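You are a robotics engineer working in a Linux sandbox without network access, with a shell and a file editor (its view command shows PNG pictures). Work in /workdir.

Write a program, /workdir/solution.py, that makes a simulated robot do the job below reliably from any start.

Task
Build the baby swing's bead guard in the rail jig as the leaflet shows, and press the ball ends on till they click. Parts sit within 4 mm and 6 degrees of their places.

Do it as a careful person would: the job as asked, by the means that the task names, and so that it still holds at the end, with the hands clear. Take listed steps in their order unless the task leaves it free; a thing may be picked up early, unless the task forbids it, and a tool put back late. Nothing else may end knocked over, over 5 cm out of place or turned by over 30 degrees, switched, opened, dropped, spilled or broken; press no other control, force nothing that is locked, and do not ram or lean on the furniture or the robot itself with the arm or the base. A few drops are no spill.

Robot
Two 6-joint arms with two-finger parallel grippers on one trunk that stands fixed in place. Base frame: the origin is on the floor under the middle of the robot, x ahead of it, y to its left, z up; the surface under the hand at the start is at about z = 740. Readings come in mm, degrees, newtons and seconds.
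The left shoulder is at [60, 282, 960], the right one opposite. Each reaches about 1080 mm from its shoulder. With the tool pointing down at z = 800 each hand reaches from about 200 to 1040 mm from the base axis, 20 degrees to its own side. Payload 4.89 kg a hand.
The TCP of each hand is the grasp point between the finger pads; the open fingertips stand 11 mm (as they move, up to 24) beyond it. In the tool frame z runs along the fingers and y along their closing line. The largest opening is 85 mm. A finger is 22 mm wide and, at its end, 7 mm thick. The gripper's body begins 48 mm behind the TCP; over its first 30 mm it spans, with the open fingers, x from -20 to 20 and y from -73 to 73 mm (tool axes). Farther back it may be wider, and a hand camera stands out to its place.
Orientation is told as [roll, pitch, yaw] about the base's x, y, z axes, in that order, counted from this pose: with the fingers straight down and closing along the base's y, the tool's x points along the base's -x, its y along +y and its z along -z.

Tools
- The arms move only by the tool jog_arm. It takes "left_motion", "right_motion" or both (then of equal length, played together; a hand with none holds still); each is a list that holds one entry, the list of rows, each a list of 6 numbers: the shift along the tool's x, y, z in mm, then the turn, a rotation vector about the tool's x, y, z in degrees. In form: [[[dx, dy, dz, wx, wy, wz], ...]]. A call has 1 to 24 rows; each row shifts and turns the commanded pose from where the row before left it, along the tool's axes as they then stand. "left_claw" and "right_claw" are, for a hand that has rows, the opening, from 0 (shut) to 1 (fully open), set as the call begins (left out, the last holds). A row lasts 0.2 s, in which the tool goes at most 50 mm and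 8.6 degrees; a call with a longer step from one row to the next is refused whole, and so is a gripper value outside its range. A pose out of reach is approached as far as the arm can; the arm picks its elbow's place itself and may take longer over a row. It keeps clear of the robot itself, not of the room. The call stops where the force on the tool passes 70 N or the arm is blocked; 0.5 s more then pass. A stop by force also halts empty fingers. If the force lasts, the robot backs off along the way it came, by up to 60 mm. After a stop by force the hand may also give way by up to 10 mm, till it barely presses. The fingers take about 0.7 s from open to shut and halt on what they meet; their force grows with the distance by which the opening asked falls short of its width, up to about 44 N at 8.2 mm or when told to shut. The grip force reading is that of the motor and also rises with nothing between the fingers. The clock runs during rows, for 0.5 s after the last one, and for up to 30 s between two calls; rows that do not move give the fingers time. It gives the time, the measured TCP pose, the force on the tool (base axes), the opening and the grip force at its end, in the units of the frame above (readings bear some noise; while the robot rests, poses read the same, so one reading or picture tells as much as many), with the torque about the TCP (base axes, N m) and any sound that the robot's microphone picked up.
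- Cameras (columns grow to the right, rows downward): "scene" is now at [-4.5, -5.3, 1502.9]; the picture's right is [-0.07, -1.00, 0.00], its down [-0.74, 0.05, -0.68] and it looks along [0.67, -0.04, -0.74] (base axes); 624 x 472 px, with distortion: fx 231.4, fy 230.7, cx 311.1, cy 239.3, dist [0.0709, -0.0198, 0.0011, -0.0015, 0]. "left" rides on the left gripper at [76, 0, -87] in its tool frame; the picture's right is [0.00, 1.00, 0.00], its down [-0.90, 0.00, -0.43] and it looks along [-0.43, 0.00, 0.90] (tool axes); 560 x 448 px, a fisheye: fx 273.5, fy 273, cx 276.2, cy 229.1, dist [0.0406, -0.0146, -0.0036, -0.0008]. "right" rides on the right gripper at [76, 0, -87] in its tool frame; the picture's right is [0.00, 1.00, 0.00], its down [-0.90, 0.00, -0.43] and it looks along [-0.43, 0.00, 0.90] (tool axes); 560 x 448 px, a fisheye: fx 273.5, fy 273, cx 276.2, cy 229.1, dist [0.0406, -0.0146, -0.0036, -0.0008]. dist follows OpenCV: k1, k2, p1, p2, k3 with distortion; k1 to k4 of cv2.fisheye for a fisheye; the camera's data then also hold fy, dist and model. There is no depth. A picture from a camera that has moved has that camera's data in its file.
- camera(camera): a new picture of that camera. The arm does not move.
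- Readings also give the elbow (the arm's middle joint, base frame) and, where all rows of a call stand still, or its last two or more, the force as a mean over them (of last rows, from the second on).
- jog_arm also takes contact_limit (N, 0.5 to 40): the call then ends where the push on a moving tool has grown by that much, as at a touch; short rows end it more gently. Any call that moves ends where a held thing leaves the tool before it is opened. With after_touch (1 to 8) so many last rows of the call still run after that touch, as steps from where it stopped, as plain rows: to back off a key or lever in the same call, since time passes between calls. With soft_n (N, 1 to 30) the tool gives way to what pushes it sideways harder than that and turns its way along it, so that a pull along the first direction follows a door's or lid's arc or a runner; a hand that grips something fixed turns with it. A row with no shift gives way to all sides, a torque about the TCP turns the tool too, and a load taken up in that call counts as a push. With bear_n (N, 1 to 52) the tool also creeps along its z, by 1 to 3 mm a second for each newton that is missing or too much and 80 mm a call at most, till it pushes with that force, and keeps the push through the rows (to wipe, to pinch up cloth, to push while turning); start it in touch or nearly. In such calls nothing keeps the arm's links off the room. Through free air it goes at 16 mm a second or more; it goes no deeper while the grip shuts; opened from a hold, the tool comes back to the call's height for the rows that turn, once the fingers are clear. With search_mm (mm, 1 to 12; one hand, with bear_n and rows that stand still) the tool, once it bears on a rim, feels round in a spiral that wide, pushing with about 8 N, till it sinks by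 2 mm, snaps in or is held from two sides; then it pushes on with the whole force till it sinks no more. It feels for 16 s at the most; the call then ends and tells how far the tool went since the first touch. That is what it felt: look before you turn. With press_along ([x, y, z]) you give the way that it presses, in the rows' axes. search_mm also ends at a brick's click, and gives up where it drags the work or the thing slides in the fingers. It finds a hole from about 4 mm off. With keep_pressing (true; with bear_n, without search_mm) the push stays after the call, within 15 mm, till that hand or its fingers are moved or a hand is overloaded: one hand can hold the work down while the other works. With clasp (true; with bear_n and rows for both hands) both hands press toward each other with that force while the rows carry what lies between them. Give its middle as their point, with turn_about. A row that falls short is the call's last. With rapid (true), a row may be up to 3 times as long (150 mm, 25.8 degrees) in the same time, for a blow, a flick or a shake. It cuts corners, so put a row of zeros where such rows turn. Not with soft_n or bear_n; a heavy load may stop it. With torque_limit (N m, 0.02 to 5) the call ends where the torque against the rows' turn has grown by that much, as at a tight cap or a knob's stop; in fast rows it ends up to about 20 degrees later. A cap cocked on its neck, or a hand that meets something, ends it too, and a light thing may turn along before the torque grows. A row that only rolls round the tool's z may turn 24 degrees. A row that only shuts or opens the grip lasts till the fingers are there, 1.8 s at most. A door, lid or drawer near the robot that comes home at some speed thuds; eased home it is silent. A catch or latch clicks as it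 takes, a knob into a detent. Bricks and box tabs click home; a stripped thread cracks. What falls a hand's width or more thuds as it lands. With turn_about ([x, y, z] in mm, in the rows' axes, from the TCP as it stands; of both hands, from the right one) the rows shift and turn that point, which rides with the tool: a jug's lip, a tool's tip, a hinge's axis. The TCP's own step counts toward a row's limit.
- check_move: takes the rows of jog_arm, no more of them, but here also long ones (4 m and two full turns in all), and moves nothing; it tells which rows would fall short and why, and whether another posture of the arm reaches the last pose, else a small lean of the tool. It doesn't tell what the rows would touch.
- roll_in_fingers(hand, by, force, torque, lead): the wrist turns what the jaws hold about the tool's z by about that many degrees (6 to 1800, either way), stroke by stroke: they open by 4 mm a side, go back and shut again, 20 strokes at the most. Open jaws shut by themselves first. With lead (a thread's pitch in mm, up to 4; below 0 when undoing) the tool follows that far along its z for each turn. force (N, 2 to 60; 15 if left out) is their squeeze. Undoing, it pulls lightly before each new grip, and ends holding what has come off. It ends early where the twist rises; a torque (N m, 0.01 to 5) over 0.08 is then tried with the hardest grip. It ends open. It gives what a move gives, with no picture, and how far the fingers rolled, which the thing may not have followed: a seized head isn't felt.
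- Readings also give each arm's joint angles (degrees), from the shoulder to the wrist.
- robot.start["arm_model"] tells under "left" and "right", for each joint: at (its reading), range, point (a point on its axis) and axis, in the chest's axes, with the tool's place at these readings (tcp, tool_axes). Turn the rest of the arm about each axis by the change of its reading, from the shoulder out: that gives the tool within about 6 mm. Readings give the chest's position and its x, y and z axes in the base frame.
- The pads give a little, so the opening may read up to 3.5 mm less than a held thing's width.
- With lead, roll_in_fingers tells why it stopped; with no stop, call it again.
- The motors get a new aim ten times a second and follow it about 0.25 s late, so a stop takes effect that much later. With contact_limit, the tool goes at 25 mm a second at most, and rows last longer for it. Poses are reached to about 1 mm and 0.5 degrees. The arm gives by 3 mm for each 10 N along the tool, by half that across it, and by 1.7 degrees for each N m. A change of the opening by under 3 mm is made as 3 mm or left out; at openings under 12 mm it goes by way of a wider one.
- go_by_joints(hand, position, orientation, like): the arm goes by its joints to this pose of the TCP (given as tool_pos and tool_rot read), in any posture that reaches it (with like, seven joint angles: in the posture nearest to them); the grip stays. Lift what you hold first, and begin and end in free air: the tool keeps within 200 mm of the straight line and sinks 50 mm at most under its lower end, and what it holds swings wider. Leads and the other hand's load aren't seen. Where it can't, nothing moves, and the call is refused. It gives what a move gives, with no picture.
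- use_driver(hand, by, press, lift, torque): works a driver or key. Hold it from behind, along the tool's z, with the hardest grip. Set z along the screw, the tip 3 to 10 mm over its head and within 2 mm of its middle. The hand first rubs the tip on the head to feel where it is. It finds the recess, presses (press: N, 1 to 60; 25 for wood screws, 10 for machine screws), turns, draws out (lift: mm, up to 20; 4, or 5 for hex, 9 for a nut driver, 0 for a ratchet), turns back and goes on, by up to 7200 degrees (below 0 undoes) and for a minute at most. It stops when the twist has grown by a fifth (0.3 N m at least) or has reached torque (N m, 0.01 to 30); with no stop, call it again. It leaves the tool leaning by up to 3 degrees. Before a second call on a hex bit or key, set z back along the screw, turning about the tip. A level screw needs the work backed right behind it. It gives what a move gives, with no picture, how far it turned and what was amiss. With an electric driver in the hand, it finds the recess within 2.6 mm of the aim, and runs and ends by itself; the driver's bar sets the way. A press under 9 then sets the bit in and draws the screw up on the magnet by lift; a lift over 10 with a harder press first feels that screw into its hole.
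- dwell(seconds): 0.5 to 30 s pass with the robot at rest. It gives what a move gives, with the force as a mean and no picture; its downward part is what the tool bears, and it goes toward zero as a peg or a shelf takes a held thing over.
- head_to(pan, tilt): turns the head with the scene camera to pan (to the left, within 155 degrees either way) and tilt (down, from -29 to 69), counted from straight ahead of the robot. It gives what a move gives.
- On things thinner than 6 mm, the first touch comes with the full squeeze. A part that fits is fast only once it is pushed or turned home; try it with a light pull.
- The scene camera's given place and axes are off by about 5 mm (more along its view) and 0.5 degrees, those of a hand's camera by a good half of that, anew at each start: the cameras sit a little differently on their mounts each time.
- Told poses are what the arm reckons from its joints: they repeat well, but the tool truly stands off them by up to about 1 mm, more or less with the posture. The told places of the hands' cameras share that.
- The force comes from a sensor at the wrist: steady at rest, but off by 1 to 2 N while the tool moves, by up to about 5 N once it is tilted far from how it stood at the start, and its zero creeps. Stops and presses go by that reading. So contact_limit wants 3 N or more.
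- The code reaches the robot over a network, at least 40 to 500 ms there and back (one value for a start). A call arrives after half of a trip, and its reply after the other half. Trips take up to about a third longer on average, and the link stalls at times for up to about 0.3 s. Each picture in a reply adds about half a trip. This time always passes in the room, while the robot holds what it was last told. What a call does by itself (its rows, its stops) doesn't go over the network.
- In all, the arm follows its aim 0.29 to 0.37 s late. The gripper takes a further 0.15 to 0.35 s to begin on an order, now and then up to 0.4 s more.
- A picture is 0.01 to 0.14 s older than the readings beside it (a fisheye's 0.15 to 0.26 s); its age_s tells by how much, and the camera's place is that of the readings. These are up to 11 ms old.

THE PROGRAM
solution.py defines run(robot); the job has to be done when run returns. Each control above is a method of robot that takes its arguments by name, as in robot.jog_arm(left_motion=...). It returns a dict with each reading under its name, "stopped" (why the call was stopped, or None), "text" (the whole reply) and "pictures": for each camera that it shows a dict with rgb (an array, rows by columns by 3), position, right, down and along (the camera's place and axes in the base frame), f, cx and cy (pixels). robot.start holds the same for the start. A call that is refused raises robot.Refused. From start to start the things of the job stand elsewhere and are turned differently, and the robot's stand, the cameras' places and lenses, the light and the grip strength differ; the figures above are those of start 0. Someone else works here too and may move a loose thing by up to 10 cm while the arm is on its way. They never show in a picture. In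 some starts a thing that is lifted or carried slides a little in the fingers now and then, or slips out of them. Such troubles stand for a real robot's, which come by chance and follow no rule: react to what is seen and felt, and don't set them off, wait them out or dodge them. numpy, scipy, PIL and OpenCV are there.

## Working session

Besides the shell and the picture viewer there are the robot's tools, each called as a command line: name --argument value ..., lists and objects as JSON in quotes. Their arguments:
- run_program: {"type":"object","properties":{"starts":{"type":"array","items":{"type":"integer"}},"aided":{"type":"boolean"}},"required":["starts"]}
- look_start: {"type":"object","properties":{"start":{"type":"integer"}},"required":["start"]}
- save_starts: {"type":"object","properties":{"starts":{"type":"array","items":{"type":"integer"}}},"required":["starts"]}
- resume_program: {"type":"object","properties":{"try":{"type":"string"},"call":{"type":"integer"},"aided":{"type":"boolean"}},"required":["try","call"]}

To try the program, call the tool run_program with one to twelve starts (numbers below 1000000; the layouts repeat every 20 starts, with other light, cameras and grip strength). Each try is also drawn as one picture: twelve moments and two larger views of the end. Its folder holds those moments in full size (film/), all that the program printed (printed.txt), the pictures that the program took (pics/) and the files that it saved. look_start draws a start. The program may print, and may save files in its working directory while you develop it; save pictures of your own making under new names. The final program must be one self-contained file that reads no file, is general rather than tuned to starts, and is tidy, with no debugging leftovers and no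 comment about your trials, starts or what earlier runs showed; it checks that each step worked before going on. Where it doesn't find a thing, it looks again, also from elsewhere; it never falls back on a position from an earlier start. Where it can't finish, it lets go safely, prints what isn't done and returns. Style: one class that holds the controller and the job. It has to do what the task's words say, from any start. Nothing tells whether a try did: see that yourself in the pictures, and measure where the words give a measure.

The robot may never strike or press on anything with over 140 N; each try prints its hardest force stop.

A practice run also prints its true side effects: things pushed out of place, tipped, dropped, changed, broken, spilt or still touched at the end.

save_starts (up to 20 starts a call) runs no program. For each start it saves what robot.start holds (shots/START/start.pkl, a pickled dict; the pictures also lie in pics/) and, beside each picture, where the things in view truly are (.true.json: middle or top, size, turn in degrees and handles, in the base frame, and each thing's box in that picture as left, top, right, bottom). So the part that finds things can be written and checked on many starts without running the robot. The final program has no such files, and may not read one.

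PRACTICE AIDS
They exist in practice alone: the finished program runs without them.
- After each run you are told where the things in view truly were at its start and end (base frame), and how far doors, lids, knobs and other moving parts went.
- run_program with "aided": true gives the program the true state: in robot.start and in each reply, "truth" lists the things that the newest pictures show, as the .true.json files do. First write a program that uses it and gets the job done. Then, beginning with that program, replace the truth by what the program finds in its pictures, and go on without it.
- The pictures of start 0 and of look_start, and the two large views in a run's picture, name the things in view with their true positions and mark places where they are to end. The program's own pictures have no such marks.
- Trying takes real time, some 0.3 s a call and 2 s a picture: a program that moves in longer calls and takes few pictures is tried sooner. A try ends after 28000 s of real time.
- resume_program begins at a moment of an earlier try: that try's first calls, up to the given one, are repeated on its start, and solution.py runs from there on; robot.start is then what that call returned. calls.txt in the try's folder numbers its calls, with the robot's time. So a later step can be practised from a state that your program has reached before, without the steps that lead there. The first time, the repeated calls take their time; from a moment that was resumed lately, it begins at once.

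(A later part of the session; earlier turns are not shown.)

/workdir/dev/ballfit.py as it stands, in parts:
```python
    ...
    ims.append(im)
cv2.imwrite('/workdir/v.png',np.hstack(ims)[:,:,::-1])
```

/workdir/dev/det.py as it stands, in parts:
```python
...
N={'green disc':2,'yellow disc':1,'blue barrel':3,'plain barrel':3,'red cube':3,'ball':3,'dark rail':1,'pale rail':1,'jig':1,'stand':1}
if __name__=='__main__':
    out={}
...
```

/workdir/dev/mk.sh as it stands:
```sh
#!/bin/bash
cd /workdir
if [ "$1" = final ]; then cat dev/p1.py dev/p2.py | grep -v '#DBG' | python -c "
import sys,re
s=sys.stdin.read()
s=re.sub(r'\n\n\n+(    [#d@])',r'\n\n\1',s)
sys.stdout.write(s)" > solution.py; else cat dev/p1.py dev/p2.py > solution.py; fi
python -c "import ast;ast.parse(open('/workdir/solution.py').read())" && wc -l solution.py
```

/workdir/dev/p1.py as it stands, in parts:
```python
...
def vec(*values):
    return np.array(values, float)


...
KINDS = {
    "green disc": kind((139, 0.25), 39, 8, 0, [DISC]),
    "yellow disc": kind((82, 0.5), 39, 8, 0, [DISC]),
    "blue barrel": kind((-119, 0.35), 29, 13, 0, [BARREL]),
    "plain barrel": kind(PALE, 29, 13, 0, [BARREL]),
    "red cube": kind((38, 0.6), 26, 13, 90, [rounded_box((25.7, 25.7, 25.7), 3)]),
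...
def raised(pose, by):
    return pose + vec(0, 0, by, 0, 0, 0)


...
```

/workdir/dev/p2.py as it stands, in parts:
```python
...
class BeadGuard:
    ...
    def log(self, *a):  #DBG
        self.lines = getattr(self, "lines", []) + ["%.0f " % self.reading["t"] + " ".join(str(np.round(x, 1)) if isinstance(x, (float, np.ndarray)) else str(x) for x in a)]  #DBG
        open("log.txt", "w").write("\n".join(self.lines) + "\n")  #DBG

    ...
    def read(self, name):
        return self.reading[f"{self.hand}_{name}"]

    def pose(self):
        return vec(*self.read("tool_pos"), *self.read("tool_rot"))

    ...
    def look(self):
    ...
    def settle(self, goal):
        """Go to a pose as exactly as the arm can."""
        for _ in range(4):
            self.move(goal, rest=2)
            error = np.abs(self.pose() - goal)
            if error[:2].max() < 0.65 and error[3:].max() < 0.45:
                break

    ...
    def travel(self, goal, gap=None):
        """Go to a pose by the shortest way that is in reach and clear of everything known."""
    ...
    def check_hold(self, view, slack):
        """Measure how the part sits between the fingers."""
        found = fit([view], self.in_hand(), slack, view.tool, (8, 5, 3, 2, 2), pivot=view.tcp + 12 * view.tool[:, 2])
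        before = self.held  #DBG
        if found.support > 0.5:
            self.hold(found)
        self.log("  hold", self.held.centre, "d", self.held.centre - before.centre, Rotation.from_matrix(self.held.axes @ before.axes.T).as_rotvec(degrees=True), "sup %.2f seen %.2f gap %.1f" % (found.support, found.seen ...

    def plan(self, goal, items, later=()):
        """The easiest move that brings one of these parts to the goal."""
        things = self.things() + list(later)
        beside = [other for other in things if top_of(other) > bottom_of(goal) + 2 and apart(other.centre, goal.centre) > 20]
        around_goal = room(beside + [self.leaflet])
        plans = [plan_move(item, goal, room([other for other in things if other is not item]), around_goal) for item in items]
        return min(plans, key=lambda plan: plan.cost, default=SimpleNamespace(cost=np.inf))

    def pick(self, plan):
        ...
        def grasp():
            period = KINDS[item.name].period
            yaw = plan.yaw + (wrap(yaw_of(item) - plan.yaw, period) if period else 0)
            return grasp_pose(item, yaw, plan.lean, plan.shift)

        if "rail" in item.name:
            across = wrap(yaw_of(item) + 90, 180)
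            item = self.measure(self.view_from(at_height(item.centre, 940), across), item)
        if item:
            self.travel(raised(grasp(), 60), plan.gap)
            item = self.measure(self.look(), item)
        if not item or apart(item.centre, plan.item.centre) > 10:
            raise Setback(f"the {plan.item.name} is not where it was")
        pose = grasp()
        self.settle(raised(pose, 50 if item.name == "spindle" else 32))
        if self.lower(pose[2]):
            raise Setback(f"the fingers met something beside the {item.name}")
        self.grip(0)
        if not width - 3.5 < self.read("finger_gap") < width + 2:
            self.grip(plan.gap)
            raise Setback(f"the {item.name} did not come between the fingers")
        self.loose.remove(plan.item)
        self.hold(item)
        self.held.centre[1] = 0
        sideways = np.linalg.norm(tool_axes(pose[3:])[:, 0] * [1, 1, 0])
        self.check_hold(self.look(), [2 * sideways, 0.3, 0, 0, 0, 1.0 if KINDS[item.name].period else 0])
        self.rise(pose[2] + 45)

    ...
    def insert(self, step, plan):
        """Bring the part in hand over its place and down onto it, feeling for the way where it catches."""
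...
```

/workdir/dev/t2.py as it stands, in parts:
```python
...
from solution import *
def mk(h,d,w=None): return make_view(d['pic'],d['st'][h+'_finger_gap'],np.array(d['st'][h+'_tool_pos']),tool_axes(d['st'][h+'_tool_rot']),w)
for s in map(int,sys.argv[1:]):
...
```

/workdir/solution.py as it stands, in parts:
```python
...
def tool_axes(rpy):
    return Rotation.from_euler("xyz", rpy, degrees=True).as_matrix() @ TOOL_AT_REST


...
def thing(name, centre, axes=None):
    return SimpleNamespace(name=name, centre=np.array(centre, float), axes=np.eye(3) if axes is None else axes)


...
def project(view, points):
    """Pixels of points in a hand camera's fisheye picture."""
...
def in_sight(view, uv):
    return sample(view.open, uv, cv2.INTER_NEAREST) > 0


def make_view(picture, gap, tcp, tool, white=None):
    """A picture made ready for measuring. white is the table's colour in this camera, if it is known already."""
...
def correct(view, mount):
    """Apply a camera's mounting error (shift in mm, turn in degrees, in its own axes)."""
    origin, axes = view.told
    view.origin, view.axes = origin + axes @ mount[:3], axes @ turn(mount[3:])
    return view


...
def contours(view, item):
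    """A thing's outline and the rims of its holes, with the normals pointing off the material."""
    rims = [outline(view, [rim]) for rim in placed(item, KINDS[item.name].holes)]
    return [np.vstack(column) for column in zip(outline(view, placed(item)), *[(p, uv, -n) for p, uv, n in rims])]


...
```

```bash
cd /workdir; sed -i 's/np.round(x, 1)) if/(np.round(x, 1) + 0.0).tolist()).replace(" ", "") if/' dev/p2.py; cat > dev/dbg.py <<'E'
import sys,pickle,glob; sys.path.insert(0,'/workdir')
from solution import *
def rundir(r): return glob.glob('/workdir/runs/*%s'%r)[-1] if '/' not in r else r
def load(r,n):
    d=pickle.load(open('%s/v%03d.pkl'%(rundir(r),n),'rb')); h=d['hand']; st=d['st']
    v=make_view(d['pic'],st[h+'_finger_gap'],np.array(st[h+'_tool_pos']),tool_axes(st[h+'_tool_rot']),d['white']); correct(v,d['mount'])
    v.rgb=np.array(d['pic']['rgb']); v.d=d; return v
def held(v):
    h=v.d['held']; return thing(h.name,v.tcp+v.tool@h.centre,v.tool@h.axes)
def draw(v,items=(),box=None,k=3,label=''):
    if box is None: box=(0,0,560,448)
    x0,y0,x1,y1=map(int,box); im=cv2.resize(v.rgb[y0:y1,x0:x1],None,fx=k,fy=k,interpolation=cv2.INTER_CUBIC)
    for it in items:
        uv=contours(v,it)[1]; ok=in_sight(v,uv)
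        for p,o in zip((uv-[x0,y0]+.5)*k,ok): cv2.circle(im,tuple(map(int,p)),1,(255,0,255) if o else (0,255,255),-1)
    im=im[::-1,::-1].copy(); cv2.putText(im,label,(5,18),0,.55,(255,255,0),2); return im
def around(v,it,r=70):
    c=np.clip(project(v,it.centre),[r,r],[560-r,448-r]); return (c[0]-r,c[1]-r,int(c[0]-r)+2*r,int(c[1]-r)+2*r)
def sheet(ims,c=3,f='/workdir/v.png'):
    ims=list(ims); c=min(c,len(ims))
    while len(ims)%c: ims.append(np.zeros_like(ims[0]))
    cv2.imwrite(f,np.vstack([np.hstack(ims[i:i+c]) for i in range(0,len(ims),c)])[...,::-1])
if __name__=='__main__':
    sheet([draw(load(sys.argv[1],int(n)),k=1,label=n) for n in sys.argv[2:]])
E
python - <<'E'
import sys; sys.path.insert(0,'/workdir/dev')
from dbg import *
ims=[]
for n,c in ((40,(788.3,-272.3)),(44,(744.1,-265.5)),(53,(699.7,-258.7))):
    v=load('016_start0',n); s=thing('spindle',[*c,821.5]); ims.append(draw(v,[s],(206,150,346,390),3,str(n)))
v=load('016_start0',41); ims.append(draw(v,[held(v)],(206,150,346,390),3,'41'))
sheet(ims,4)
E
```

```text
(no output)
```

View /workdir/v.png

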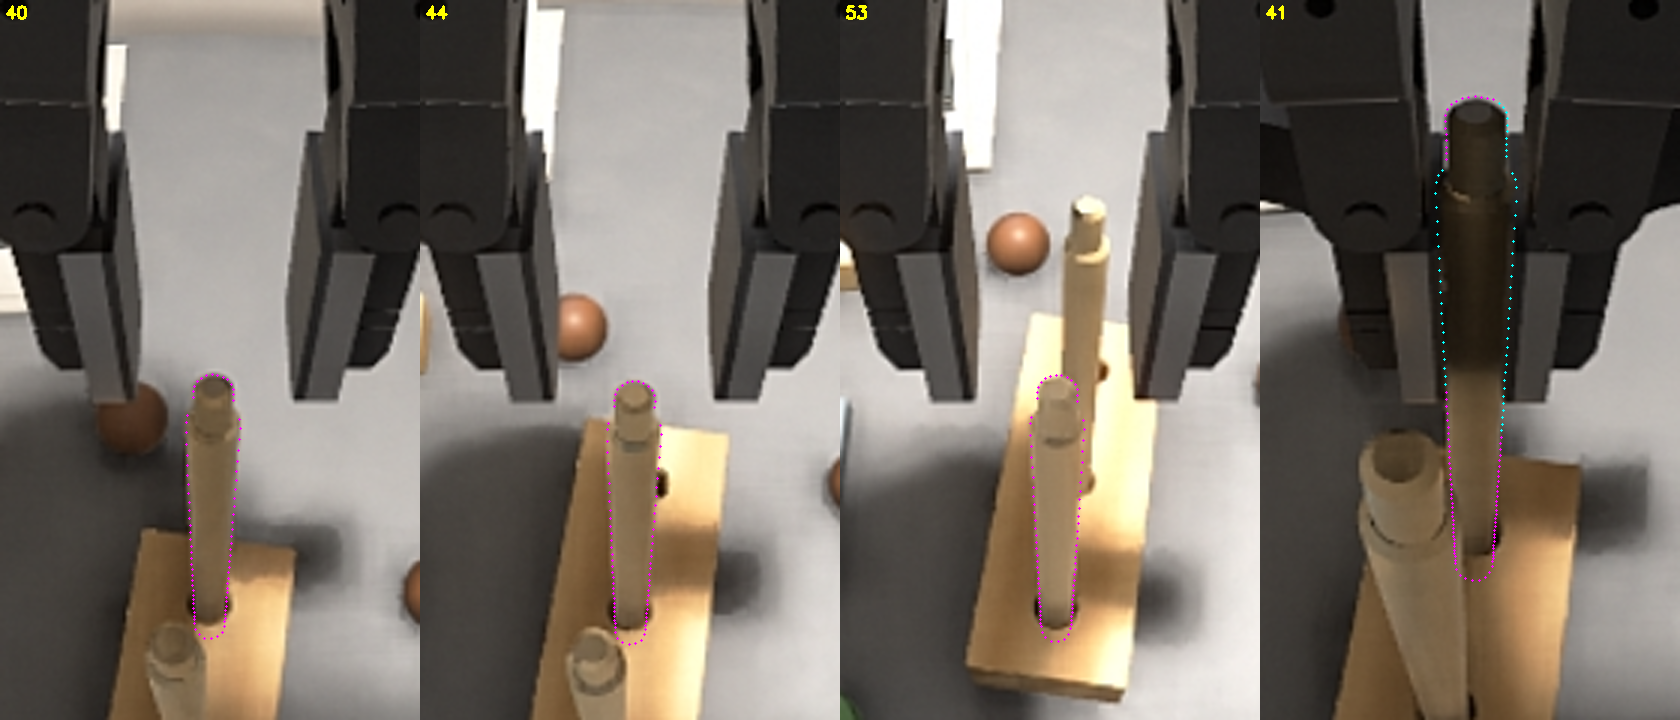

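```bash
cd /workdir; python - <<'E'
s=open('dev/p2.py').read()
s=s.replace('''        if item:
            self.travel(raised(grasp(), 60), plan.gap)
''','''        if item:
            aside = 90 if item.name == "spindle" else 0   # so that a spindle shows against the table, not its stand
            self.travel(raised(grasp(), 60) + vec(0, aside, 0, 0, 0, 0), plan.gap)
''')
s=s.replace('''self.settle(raised(pose, 50 if item.name == "spindle" else 32))''','''self.settle(raised(pose, 60 if item.name == "spindle" else 32))''')
s=s.replace('''        sideways = np.linalg.norm(tool_axes(pose[3:])[:, 0] * [1, 1, 0])
        self.check_hold(self.look(), [2 * sideways, 0.3, 0, 0, 0, 1.0 if KINDS[item.name].period else 0])
''','''        if item.name != "spindle":
            self.check_hold(self.look(), [2, 0.3, 0, 0, 0, 1.0 if KINDS[item.name].period else 0])
''')
open('dev/p2.py','w').write(s)
E
grep -n "def log" -A2 dev/p2.py | cut -c1-250; dev/mk.sh
```

```text
44:    def log(self, *a):  #DBG
45-        self.lines = getattr(self, "lines", []) + ["%.0f " % self.reading["t"] + " ".join(str((np.round(x, 1) + 0.0).tolist()).replace(" ", "") if isinstance(x, (float, np.ndarray)) else str(x) for x in a)]  #DBG
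46-        open("log.txt", "w").write("\n".join(self.lines) + "\n")  #DBG
1026 solution.py
```

run_program --starts '[0,1,2]' --aided true

```text
start 0: the program crashed; ended at 351 s after 206 calls; force stops 0; side effects: guard bead is still touched; picture: runs/017_start0/film.png
truly, at the start (base frame, mm): dark bottom rail middle [673.0, 24.0, 753.0], turned -93.0 degrees; green disc bead middle [661.0, -177.0, 748.0], turned 57.0 degrees; blue barrel bead middle [637.0, -304.0, 753.0], turned -110.0 degrees; green disc bead middle [476.0, 209.0, 748.0], turned 24.0 degrees; plain barrel bead middle [753.0, 257.0, 753.0], turned 1.0 degrees; yellow disc bead middle [607.0, 173.0, 748.0], turned 5.0 degrees; plain barrel bead middle [593.0, 86.0, 753.0], turned 28.0 degrees; red cube bead middle [854.0, 127.0, 753.0], turned 47.0 degrees; plain barrel bead middle [780.0, 208.0, 753.0], turned 65.0 degrees; red cube bead middle [883.0, 245.0, 753.0], turned 68.0 degrees; blue barrel bead middle [612.0, 15.0, 753.0], turned -100.0 degrees; red cube bead middle [689.0, 200.0, 753.0], turned 93.0 degrees; blue barrel bead middle [552.0, -268.0, 753.0], turned 64.0 degrees; pale top rail middle [861.0, -54.0, 750.0], turned -88.0 degrees; guard spindle middle [700.0, -259.0, 821.0], turned -99.0 degrees; guard spindle middle [745.0, -266.0, 821.0], turned -99.0 degrees
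truly, at the end (base frame, mm): dark bottom rail middle [750.0, -19.0, 765.0], turned 90.0 degrees; green disc bead middle [750.0, -100.0, 786.0], turned 23.0 degrees; blue barrel bead middle [637.0, -304.0, 753.0], turned -110.0 degrees; green disc bead middle [751.0, 60.0, 786.0], turned -3.0 degrees; plain barrel bead middle [753.0, 257.0, 753.0], turned 1.0 degrees; yellow disc bead middle [607.0, 173.0, 748.0], turned 5.0 degrees; plain barrel bead middle [593.0, 87.0, 753.0], turned 29.0 degrees; red cube bead middle [854.0, 127.0, 753.0], turned 47.0 degrees; plain barrel bead middle [780.0, 208.0, 753.0], turned 65.0 degrees; red cube bead middle [883.0, 245.0, 753.0], turned 68.0 degrees; blue barrel bead middle [750.0, -20.0, 791.0], turned -105.0 degrees; red cube bead middle [689.0, 200.0, 753.0], turned 93.0 degrees; blue barrel bead middle [552.0, -268.0, 753.0], turned 64.0 degrees; pale top rail middle [861.0, -54.0, 750.0], turned -88.0 degrees; guard spindle middle [750.0, -19.0, 830.0], turned -99.0 degrees; guard spindle middle [751.0, 61.0, 830.0], turned -99.0 degrees
calib 48 [ 0.64  1.73 -1.66  0.28  0.11 -0.22] 0.16
calib 31 [ 1.48  0.01  1.17 -0.29 -0.09  0.15] 0.1
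Traceback (most recent call last):
  File "solution.py", line 1026, in run
    BeadGuard(robot).build()
    ~~~~~~~~~~~~~~~~~~~~~~^^
  File "solution.py", line 1012, in build
    self.fit_part(self.todo[0])
    ~~~~~~~~~~~~~^^^^^^^^^^^^^^
  File "solution.py", line 962, in fit_part
    self.pick(plan)
    ~~~~~~~~~^^^^^^
  File "solution.py", line 867, in pick
    self.loose.remove(plan.item)
    ~~~~~~~~~~~~~~~~~^^^^^^^^^^^
ValueError: The truth value of an array with more than one element is ambiguous. Use a.any() or a.all()

start 1: the program crashed; ended at 478 s after 236 calls; force stops 0; side effects: guard bead is still touched; picture: runs/017_start1/film.png
truly, at the start (base frame, mm): dark bottom rail middle [508.0, 94.0, 753.0], turned -94.0 degrees; green disc bead middle [369.0, 150.0, 748.0], turned 94.0 degrees; blue barrel bead middle [717.0, -236.0, 753.0], turned 59.0 degrees; green disc bead middle [544.0, 303.0, 748.0], turned -168.0 degrees; plain barrel bead middle [785.0, 326.0, 753.0], turned -74.0 degrees; yellow disc bead middle [297.0, 257.0, 748.0], turned -160.0 degrees; plain barrel bead middle [425.0, 418.0, 753.0], turned 88.0 degrees; red cube bead middle [644.0, 286.0, 753.0], turned -61.0 degrees; plain barrel bead middle [423.0, 300.0, 753.0], turned -103.0 degrees; red cube bead middle [634.0, 354.0, 753.0], turned 25.0 degrees; blue barrel bead middle [456.0, -143.0, 753.0], turned 172.0 degrees; red cube bead middle [397.0, 236.0, 753.0], turned -90.0 degrees; blue barrel bead middle [481.0, -75.0, 753.0], turned -78.0 degrees; pale top rail middle [676.0, 120.0, 750.0], turned -92.0 degrees; guard spindle middle [552.0, -128.0, 821.0], turned -100.0 degrees; guard spindle middle [597.0, -136.0, 821.0], turned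 -100.0 degrees
truly, at the end (base frame, mm): dark bottom rail middle [600.0, 79.0, 765.0], turned 90.0 degrees; green disc bead middle [600.0, 159.0, 786.0], turned 69.0 degrees; blue barrel bead middle [717.0, -236.0, 753.0], turned 59.0 degrees; green disc bead middle [600.0, -1.0, 786.0], turned 159.0 degrees; plain barrel bead middle [785.0, 326.0, 753.0], turned -74.0 degrees; yellow disc bead middle [600.0, 78.0, 812.0], turned 160.0 degrees; plain barrel bead middle [600.0, 159.0, 807.0], turned 90.0 degrees; red cube bead middle [644.0, 286.0, 753.0], turned -61.0 degrees; plain barrel bead middle [423.0, 301.0, 753.0], turned -103.0 degrees; red cube bead middle [634.0, 354.0, 753.0], turned 25.0 degrees; blue barrel bead middle [600.0, 78.0, 791.0], turned 134.0 degrees; red cube bead middle [397.0, 236.0, 753.0], turned -90.0 degrees; blue barrel bead middle [481.0, -75.0, 753.0], turned -78.0 degrees; pale top rail middle [676.0, 120.0, 750.0], turned -92.0 degrees; guard spindle middle [600.0, 79.0, 830.0], turned -101.0 degrees; guard spindle middle [600.0, -1.0, 830.0], turned -99.0 degrees
calib 36 [-1.15 -3.08 -1.42 -0.05  0.22 -0.05] 0.1
calib 19 [2.1  1.58 7.09 0.09 0.36 0.22] 0.16
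Traceback (most recent call last):
  File "solution.py", line 1026, in run
    BeadGuard(robot).build()
    ~~~~~~~~~~~~~~~~~~~~~~^^
  File "solution.py", line 1012, in build
    self.fit_part(self.todo[0])
    ~~~~~~~~~~~~~^^^^^^^^^^^^^^
  File "solution.py", line 962, in fit_part
    self.pick(plan)
    ~~~~~~~~~^^^^^^
  File "solution.py", line 867, in pick
    self.loose.remove(plan.item)
    ~~~~~~~~~~~~~~~~~^^^^^^^^^^^
ValueError: The truth value of an array with more than one element is ambiguous. Use a.any() or a.all()

start 2: the program crashed; ended at 471 s after 253 calls; force stops 0; side effects: guard bead is still touched; picture: runs/017_start2/film.png
truly, at the start (base frame, mm): dark bottom rail middle [382.0, 204.0, 753.0], turned 15.0 degrees; green disc bead middle [625.0, -265.0, 748.0], turned 82.0 degrees; blue barrel bead middle [412.0, -111.0, 753.0], turned -166.0 degrees; green disc bead middle [711.0, 190.0, 748.0], turned -21.0 degrees; plain barrel bead middle [725.0, 370.0, 753.0], turned 104.0 degrees; yellow disc bead middle [486.0, 28.0, 748.0], turned -27.0 degrees; plain barrel bead middle [505.0, 317.0, 753.0], turned 136.0 degrees; red cube bead middle [350.0, 345.0, 753.0], turned -99.0 degrees; plain barrel bead middle [580.0, 416.0, 753.0], turned 43.0 degrees; red cube bead middle [568.0, 305.0, 753.0], turned 117.0 degrees; blue barrel bead middle [328.0, -171.0, 753.0], turned 115.0 degrees; red cube bead middle [784.0, 418.0, 753.0], turned 29.0 degrees; blue barrel bead middle [468.0, -115.0, 753.0], turned 118.0 degrees; pale top rail middle [696.0, 14.0, 750.0], turned -92.0 degrees; guard spindle middle [637.0, -186.0, 821.0], turned -77.0 degrees; guard spindle middle [681.0, -176.0, 821.0], turned -77.0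 degrees
truly, at the end (base frame, mm): dark bottom rail middle [600.0, 79.0, 765.0], turned -90.0 degrees; green disc bead middle [600.0, 159.0, 786.0], turned 97.0 degrees; blue barrel bead middle [412.0, -111.0, 753.0], turned -166.0 degrees; green disc bead middle [600.0, -1.0, 786.0], turned -86.0 degrees; plain barrel bead middle [725.0, 370.0, 753.0], turned 104.0 degrees; yellow disc bead middle [600.0, 80.0, 812.0], turned -60.0 degrees; plain barrel bead middle [600.0, 160.0, 807.0], turned 108.0 degrees; red cube bead middle [350.0, 346.0, 753.0], turned -100.0 degrees; plain barrel bead middle [600.0, -1.0, 807.0], turned 42.0 degrees; red cube bead middle [568.0, 305.0, 753.0], turned 117.0 degrees; blue barrel bead middle [600.0, 79.0, 791.0], turned 120.0 degrees; red cube bead middle [784.0, 418.0, 753.0], turned 29.0 degrees; blue barrel bead middle [468.0, -115.0, 753.0], turned 118.0 degrees; pale top rail middle [696.0, 14.0, 750.0], turned -92.0 degrees; guard spindle middle [600.0, 79.0, 830.0], turned -76.0 degrees; guard spindle middle [600.0, -1.0, 830.0], turned -79.0 degrees
calib 35 [ 2.47  1.47 -0.17  0.21  0.09  0.15] 0.16
calib 31 [ 0.01 -2.19  1.36  0.07  0.21  0.06] 0.13
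Traceback (most recent call last):
  File "solution.py", line 1026, in run
    BeadGuard(robot).build()
    ~~~~~~~~~~~~~~~~~~~~~~^^
  File "solution.py", line 1012, in build
    self.fit_part(self.todo[0])
    ~~~~~~~~~~~~~^^^^^^^^^^^^^^
  File "solution.py", line 962, in fit_part
    self.pick(plan)
    ~~~~~~~~~^^^^^^
  File "solution.py", line 867, in pick
    self.loose.remove(plan.item)
    ~~~~~~~~~~~~~~~~~^^^^^^^^^^^
ValueError: The truth value of an array with more than one element is ambiguous. Use a.any() or a.all()
```

```bash
cd /workdir; for s in 0 1 2; do d=runs/017_start$s; ls $d/*.pkl | wc -l; stat -c '%y %n' $d/solution.py $d/v001.pkl $d/v020.pkl $d/log.txt $d/film.png | cut -c12-19,36-; done; grep -h "STEP\|hold\|lowered\|searched\|SETB\|MOVE" runs/017_start1/log.txt | cut -c1-125; sed -n 20,45p runs/017_start1/log.txt | grep -v found | cut -c1-100 | head -5; grep -n "travel" runs/017_start1/log.txt | head -24 | cut -c1-90
```

```text
49
00:27:32 runs/017_start0/solution.py
00:27:44 runs/017_start0/v001.pkl
00:30:28 runs/017_start0/v020.pkl
00:38:19 runs/017_start0/log.txt
00:00:00 runs/017_start0/film.png
57
00:27:32 runs/017_start1/solution.py
00:27:45 runs/017_start1/v001.pkl
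00:30:55 runs/017_start1/v020.pkl
00:42:09 runs/017_start1/log.txt
00:00:00 runs/017_start1/film.png
61
00:27:32 runs/017_start2/solution.py
00:27:43 runs/017_start2/v001.pkl
00:30:32 runs/017_start2/v020.pkl
00:42:10 runs/017_start2/log.txt
00:00:00 runs/017_start2/film.png
130 STEP ('dark rail', 0) left cost 4 yaw 86/-90 lean 0 shift 0 gap 44 [508.6,94.0,753.0]
173   hold [0.6,0.3,17.3] d [0.9,0.3,0.0] [0.0,0.0,0.0] sup 0.83 seen 0.53 gap 30.0
183   hold [0.5,0.2,17.1] d [-0.1,-0.1,-0.2] [0.0,-1.1,-0.1] sup 0.57 seen 0.52 gap 30.0
188   lowered [600.4,78.4,782.3,0.0,1.0,-90.0] home 782.1 lowest 778.1
192 STEP ('spindle', 80) left cost 0 yaw 0/0 lean 0 shift 0 gap 24 [640.3,-142.9,821.5]
215   hold [-2.0,0.2,46.2] d [-2.2,0.2,-0.5] [0.0,-1.3,0.0] sup 1.00 seen 0.53 gap 9.7
220   lowered [599.7,158.9,877.4,0.3,1.3,0.1] home 876.7 lowest 872.7
224 STEP ('spindle', 0) left cost 0 yaw 0/0 lean 0 shift 0 gap 24 [551.7,-126.7,821.5]
245   hold [-2.2,0.3,47.7] d [-2.4,0.3,0.6] [0.3,-2.2,0.0] sup 0.87 seen 0.57 gap 10.1
250   lowered [600.3,79.8,878.0,-0.1,1.9,0.1] home 878.3 lowest 874.3
254 STEP ('spindle', -80) left cost 0 yaw 0/0 lean 0 shift 0 gap 24 [596.0,-134.8,821.5]
276   hold [-0.1,0.1,48.2] d [-0.1,0.1,0.0] [0.0,-0.3,0.0] sup 0.87 seen 0.56 gap 10.1
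281   lowered [600.6,-0.7,878.5,0.1,0.4,0.4] home 878.7 lowest 874.7
284 STEP ('green disc', 80) left cost 1 yaw 0/-30 lean 0 shift 0 gap 53 [369.5,148.4,748.0]
297   hold [0.1,0.1,18.8] d [0.3,0.1,0.0] [0.0,0.0,0.0] sup 0.78 seen 0.72 gap 38.8
304   hold [-1.2,0.2,19.8] d [-1.3,0.1,1.0] [0.0,2.4,0.0] sup 0.92 seen 0.72 gap 38.8
311   lowered [599.1,159.1,860.7,0.1,-2.3,-30.3] home 805.7 lowest 861.0
315 STEP ('blue barrel', 0) left cost 1 yaw 0/-30 lean 0 shift 0 gap 43 [455.0,-142.3,753.0]
330   hold [-0.6,-0.1,14.5] d [0.0,-0.1,0.0] [0.0,0.0,0.0] sup 0.83 seen 0.64 gap 28.3
337   hold [-1.3,0.1,15.6] d [-0.7,0.2,1.1] [-0.1,-1.5,0.0] sup 0.88 seen 0.64 gap 28.3
346   lowered [599.4,80.7,860.9,-0.1,1.5,-30.0] home 806.6 lowest 861.0
349 STEP ('green disc', -80) left cost 1 yaw 0/-30 lean 0 shift 0 gap 53 [544.4,302.8,748.0]
363   hold [0.3,0.3,18.0] d [0.1,0.3,0.0] [0.0,0.0,0.0] sup 0.64 seen 0.69 gap 38.4
370   hold [-0.5,0.1,18.9] d [-0.8,-0.2,0.9] [0.1,2.9,0.0] sup 0.97 seen 0.70 gap 38.4
379   lowered [600.5,-0.2,860.3,0.1,-2.8,-29.7] home 804.9 lowest 861.0
383 STEP ('plain barrel', 80) left cost 0 yaw 0/0 lean 0 shift 0 gap 43 [425.9,417.9,753.0]
396   hold [0.9,0.1,14.3] d [0.4,0.1,0.0] [0.0,0.0,0.0] sup 0.84 seen 0.61 gap 27.9
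404   hold [0.7,0.1,14.2] d [-0.2,0.0,-0.1] [-0.1,-0.3,0.0] sup 0.80 seen 0.62 gap 27.9
411   lowered [600.8,156.9,861.0,0.2,0.1,-0.2] home 821.2 lowest 861.0
414 STEP ('yellow disc', 0) right cost 1 yaw 0/-30 lean 0 shift 0 gap 53 [297.4,257.0,748.0]
438   hold [0.0,0.0,18.3] d [0.1,0.0,0.0] [0.0,0.0,0.0] sup 0.80 seen 0.68 gap 38.8
446   hold [-0.8,0.3,19.5] d [-0.7,0.4,1.2] [-0.1,1.4,0.0] sup 0.97 seen 0.69 gap 38.8
452   lowered [598.5,76.0,860.3,0.1,-1.2,-30.2] home 831.5 lowest 861.0
456 STEP ('plain barrel', -80) left cost 0 yaw 0/0 lean 0 shift 0 gap 43 [424.1,299.9,753.0]
38   spindles [0.41, 0.35, 0.35]
38   travel 3 z 960.0 cost 372.0 [547.7,302.8,833.0,0.0,0.0,0.0]
51   view 10
51   travel 3 z 833.0 cost 156.0 [547.7,302.8,833.0,0.0,0.0,90.0]
56   view 11
2:7   travel 3 z 1049.6 cost 204.0 [427.6,-34.8,1050.0,0.0,0.0,0.0]
4:10   travel 3 z 1049.7 cost 276.0 [637.6,-34.8,1050.0,0.0,0.0,0.0]
6:14   travel 3 z 1050.0 cost 300.0 [717.6,-264.8,1050.0,0.0,0.0,0.0]
8:17   travel 3 z 1050.0 cost 312.0 [467.6,-254.8,1050.0,0.0,0.0,0.0]
10:21   travel 3 z 1049.5 cost 288.0 [500.0,-480.0,1050.0,0.0,0.0,0.0]
11:24   travel 3 z 1050.0 cost 360.0 [427.6,185.2,1050.0,0.0,0.0,0.0]
13:27   travel 3 z 1049.8 cost 276.0 [637.6,185.2,1050.0,0.0,0.0,0.0]
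15:31   travel 3 z 1049.3 cost 300.0 [717.6,415.2,1050.0,0.0,0.0,0.0]
17:34   travel 3 z 1050.0 cost 312.0 [467.6,405.2,1050.0,0.0,0.0,0.0]
38:38   travel 3 z 960.0 cost 372.0 [547.7,302.8,833.0,0.0,0.0,0.0]
40:51   travel 3 z 833.0 cost 156.0 [547.7,302.8,833.0,0.0,0.0,90.0]
42:56   travel 3 z 833.0 cost 252.0 [547.7,302.8,833.0,0.0,0.0,-90.0]
44:65   travel 3 z 878.0 cost 192.0 [597.7,382.8,878.0,0.0,0.0,0.0]
46:71   travel 3 z 876.3 cost 228.0 [597.7,222.8,878.0,0.0,0.0,0.0]
48:74   travel 3 z 878.2 cost 204.0 [497.7,302.8,918.0,0.0,0.0,0.0]
50:79   travel 3 z 960.0 cost 360.0 [500.0,480.0,1050.0,0.0,0.0,0.0]
51:86   travel 3 z 860.0 cost 588.0 [451.8,-145.7,838.0,0.0,0.0,0.0]
53:92   travel 3 z 935.0 cost 348.0 [451.8,-145.7,838.0,0.0,0.0,90.0]
55:101   travel 3 z 935.0 cost 444.0 [451.8,-145.7,838.0,0.0,0.0,-90.0]
57:113   travel 3 z 935.0 cost 300.0 [501.8,-65.7,883.0,0.0,0.0,0.0]
59:121   travel 4 z 882.8 cost 243.0 [501.8,-225.7,883.0,0.0,0.0,0.0]
61:125   travel 3 z 882.6 cost 204.0 [401.8,-145.7,923.0,0.0,0.0,0.0]
83:130   travel 3 z 935.0 cost 504.0 [500.0,-480.0,1050.0,0.0,0.0,0.0]
84:146   travel 3 z 960.0 cost 552.0 [599.4,80.5,950.0,0.0,0.0,0.0]
```

```bash
cd /workdir; for s in 0 1 2; do echo $s; grep -h "STEP\|measure dark\|measure jig" runs/017_start$s/log.txt | awk '/STEP/{h=($0~/left/)?"L":"R"} /measure/{printf "%s%s%s/%s ", h, $5, $6~/\[/?$6:"", $10}' | cut -c1-700; echo; done; python - <<'E'
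import sys; sys.path.insert(0,'/workdir/dev')
from dbg import *
v=load('017_start1',55); print([t for t in v.d['truth'] if 'rail' in t['name'] or 'yellow' in t['name']][:3])
E
grep -h "measure" runs/017_start1/log.txt | cut -c1-120 | tail -22
```

```text
0
Ld[-0.3,-0.8]/seen L[673.7,24.6,753.0]/0.99 L[673.8,24.3,753.0]/0.87 L[750.4,-19.3,765.0]/0.79 R[750.4,-18.9,765.0]/0.67 R[750.5,-18.9,765.0]/0.69 R[750.7,-19.2,765.0]/0.77 L[750.9,-19.6,765.0]/0.75 L[751.1,-19.3,765.0]/0.81 R[751.0,-18.8,765.0]/0.71 

1
Ld[1.1,-0.8]/seen L[508.3,93.6,753.0]/0.93 L[508.5,94.0,753.0]/0.81 L[600.5,79.2,765.0]/0.72 L[600.6,79.6,765.0]/0.75 L[600.4,80.0,765.0]/0.74 L[600.5,80.0,765.0]/0.77 L[600.8,78.8,765.0]/0.82 L[600.7,80.1,765.0]/0.77 L[600.5,79.8,765.0]/0.76 L[600.6,77.0,765.0]/0.74 R[599.7,75.9,765.0]/0.68 

2
Ld[0.0,-0.1]/seen L[381.8,203.4,753.0]/0.91 L[382.3,203.4,753.0]/0.86 L[600.1,79.8,765.0]/0.72 R[599.4,79.6,765.0]/0.73 L[600.3,80.0,765.0]/0.69 R[599.6,79.0,765.0]/0.71 R[599.5,78.6,765.0]/0.84 L[600.0,79.4,765.0]/0.80 L[600.2,79.5,765.0]/0.79 L[600.3,79.0,765.0]/0.85 L[600.1,79.3,765.0]/0.75 L[600.1,79.2,765.0]/0.75 

[{'name': 'dark bottom rail', 'centre': [600.0, 80.0, 765.0], 'size': [260.0, 30.0, 26.0], 'yaw': 90.0, 'tilt': 0, 'foot_top_z': [752.0, 778.0]}, {'name': 'yellow disc bead', 'centre': [601.0, 77.0, 931.0], 'size': [39.0, 39.0, 16.0], 'yaw': 170.0, 'tilt': 1, 'foot_top_z': [923.0, 940.0]}, {'name': 'pale top rail', 'centre': [676.0, 120.0, 750.0], 'size': [260.0, 30.0, 20.0], 'yaw': -92.0, 'tilt': 0, 'foot_top_z': [740.0, 760.0]}]
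231   measure spindle [547.9,-122.0,821.5] d [-3.8,4.7] 0.0 sup 0.69 seen 1.00 match 0.82
245   measure dark rail [600.4,80.0,765.0] d [-0.2,0.4] 90.1 sup 0.74 seen 0.87 match 0.86
254   measure spindle [599.6,79.8,830.5] d [-0.9,-0.2] 90.1 sup 0.85 seen 1.00 match 0.79
260   measure spindle [596.5,-129.8,821.5] d [0.5,5.0] 0.0 sup 0.83 seen 1.00 match 0.73
276   measure dark rail [600.5,80.0,765.0] d [0.1,0.0] 90.1 sup 0.77 seen 0.72 match 0.90
284   measure spindle [599.4,-0.2,830.5] d [-1.3,-0.2] 90.1 sup 0.83 seen 1.00 match 0.79
290   measure green disc [368.5,149.7,748.0] d [-1.0,1.3] 0.0 sup 0.94 seen 1.00 match 0.97
304   measure dark rail [600.8,78.8,765.0] d [0.2,-1.2] 90.1 sup 0.82 seen 0.65 match 0.83
315   measure green disc [599.6,159.7,786.0] d [-1.0,0.9] 90.1 sup 0.98 seen 0.85 match 0.92
323   measure blue barrel [455.8,-143.6,753.0] d [0.8,-1.3] 0.0 sup 0.95 seen 1.00 match 0.98
337   measure dark rail [600.7,80.1,765.0] d [0.0,1.3] 90.1 sup 0.77 seen 0.63 match 0.81
349   measure blue barrel [600.1,79.5,791.0] d [-0.6,-0.7] 90.1 sup 1.00 seen 0.65 match 0.96
355   measure green disc [544.2,303.3,748.0] d [-0.1,0.5] 0.0 sup 0.95 seen 1.00 match 0.96
370   measure dark rail [600.5,79.8,765.0] d [-0.3,-0.3] 90.2 sup 0.76 seen 0.62 match 0.82
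383   measure green disc [600.7,-0.5,786.0] d [0.0,-0.3] 90.2 sup 0.92 seen 0.86 match 0.92
390   measure plain barrel [425.4,417.9,753.0] d [-0.5,0.0] 0.0 sup 0.85 seen 1.00 match 0.92
404   measure dark rail [600.6,77.0,765.0] d [0.2,-2.8] 90.2 sup 0.74 seen 0.55 match 0.72
414   measure plain barrel [600.1,159.8,807.0] d [-0.3,2.8] 90.2 sup 0.97 seen 0.65 match 0.94
431   measure yellow disc [296.4,257.3,748.0] d [-1.0,0.3] 0.0 sup 0.95 seen 1.00 match 0.64
446   measure dark rail [599.7,75.9,765.0] d [-0.9,-1.2] 90.1 sup 0.68 seen 0.56 match 0.82
456   measure yellow disc [599.4,78.7,812.0] d [-0.3,2.8] 90.1 sup 0.98 seen 0.77 match 0.64
471   measure plain barrel [423.5,300.4,753.0] d [-0.6,0.5] 0.0 sup 0.88 seen 1.00 match 0.90
```

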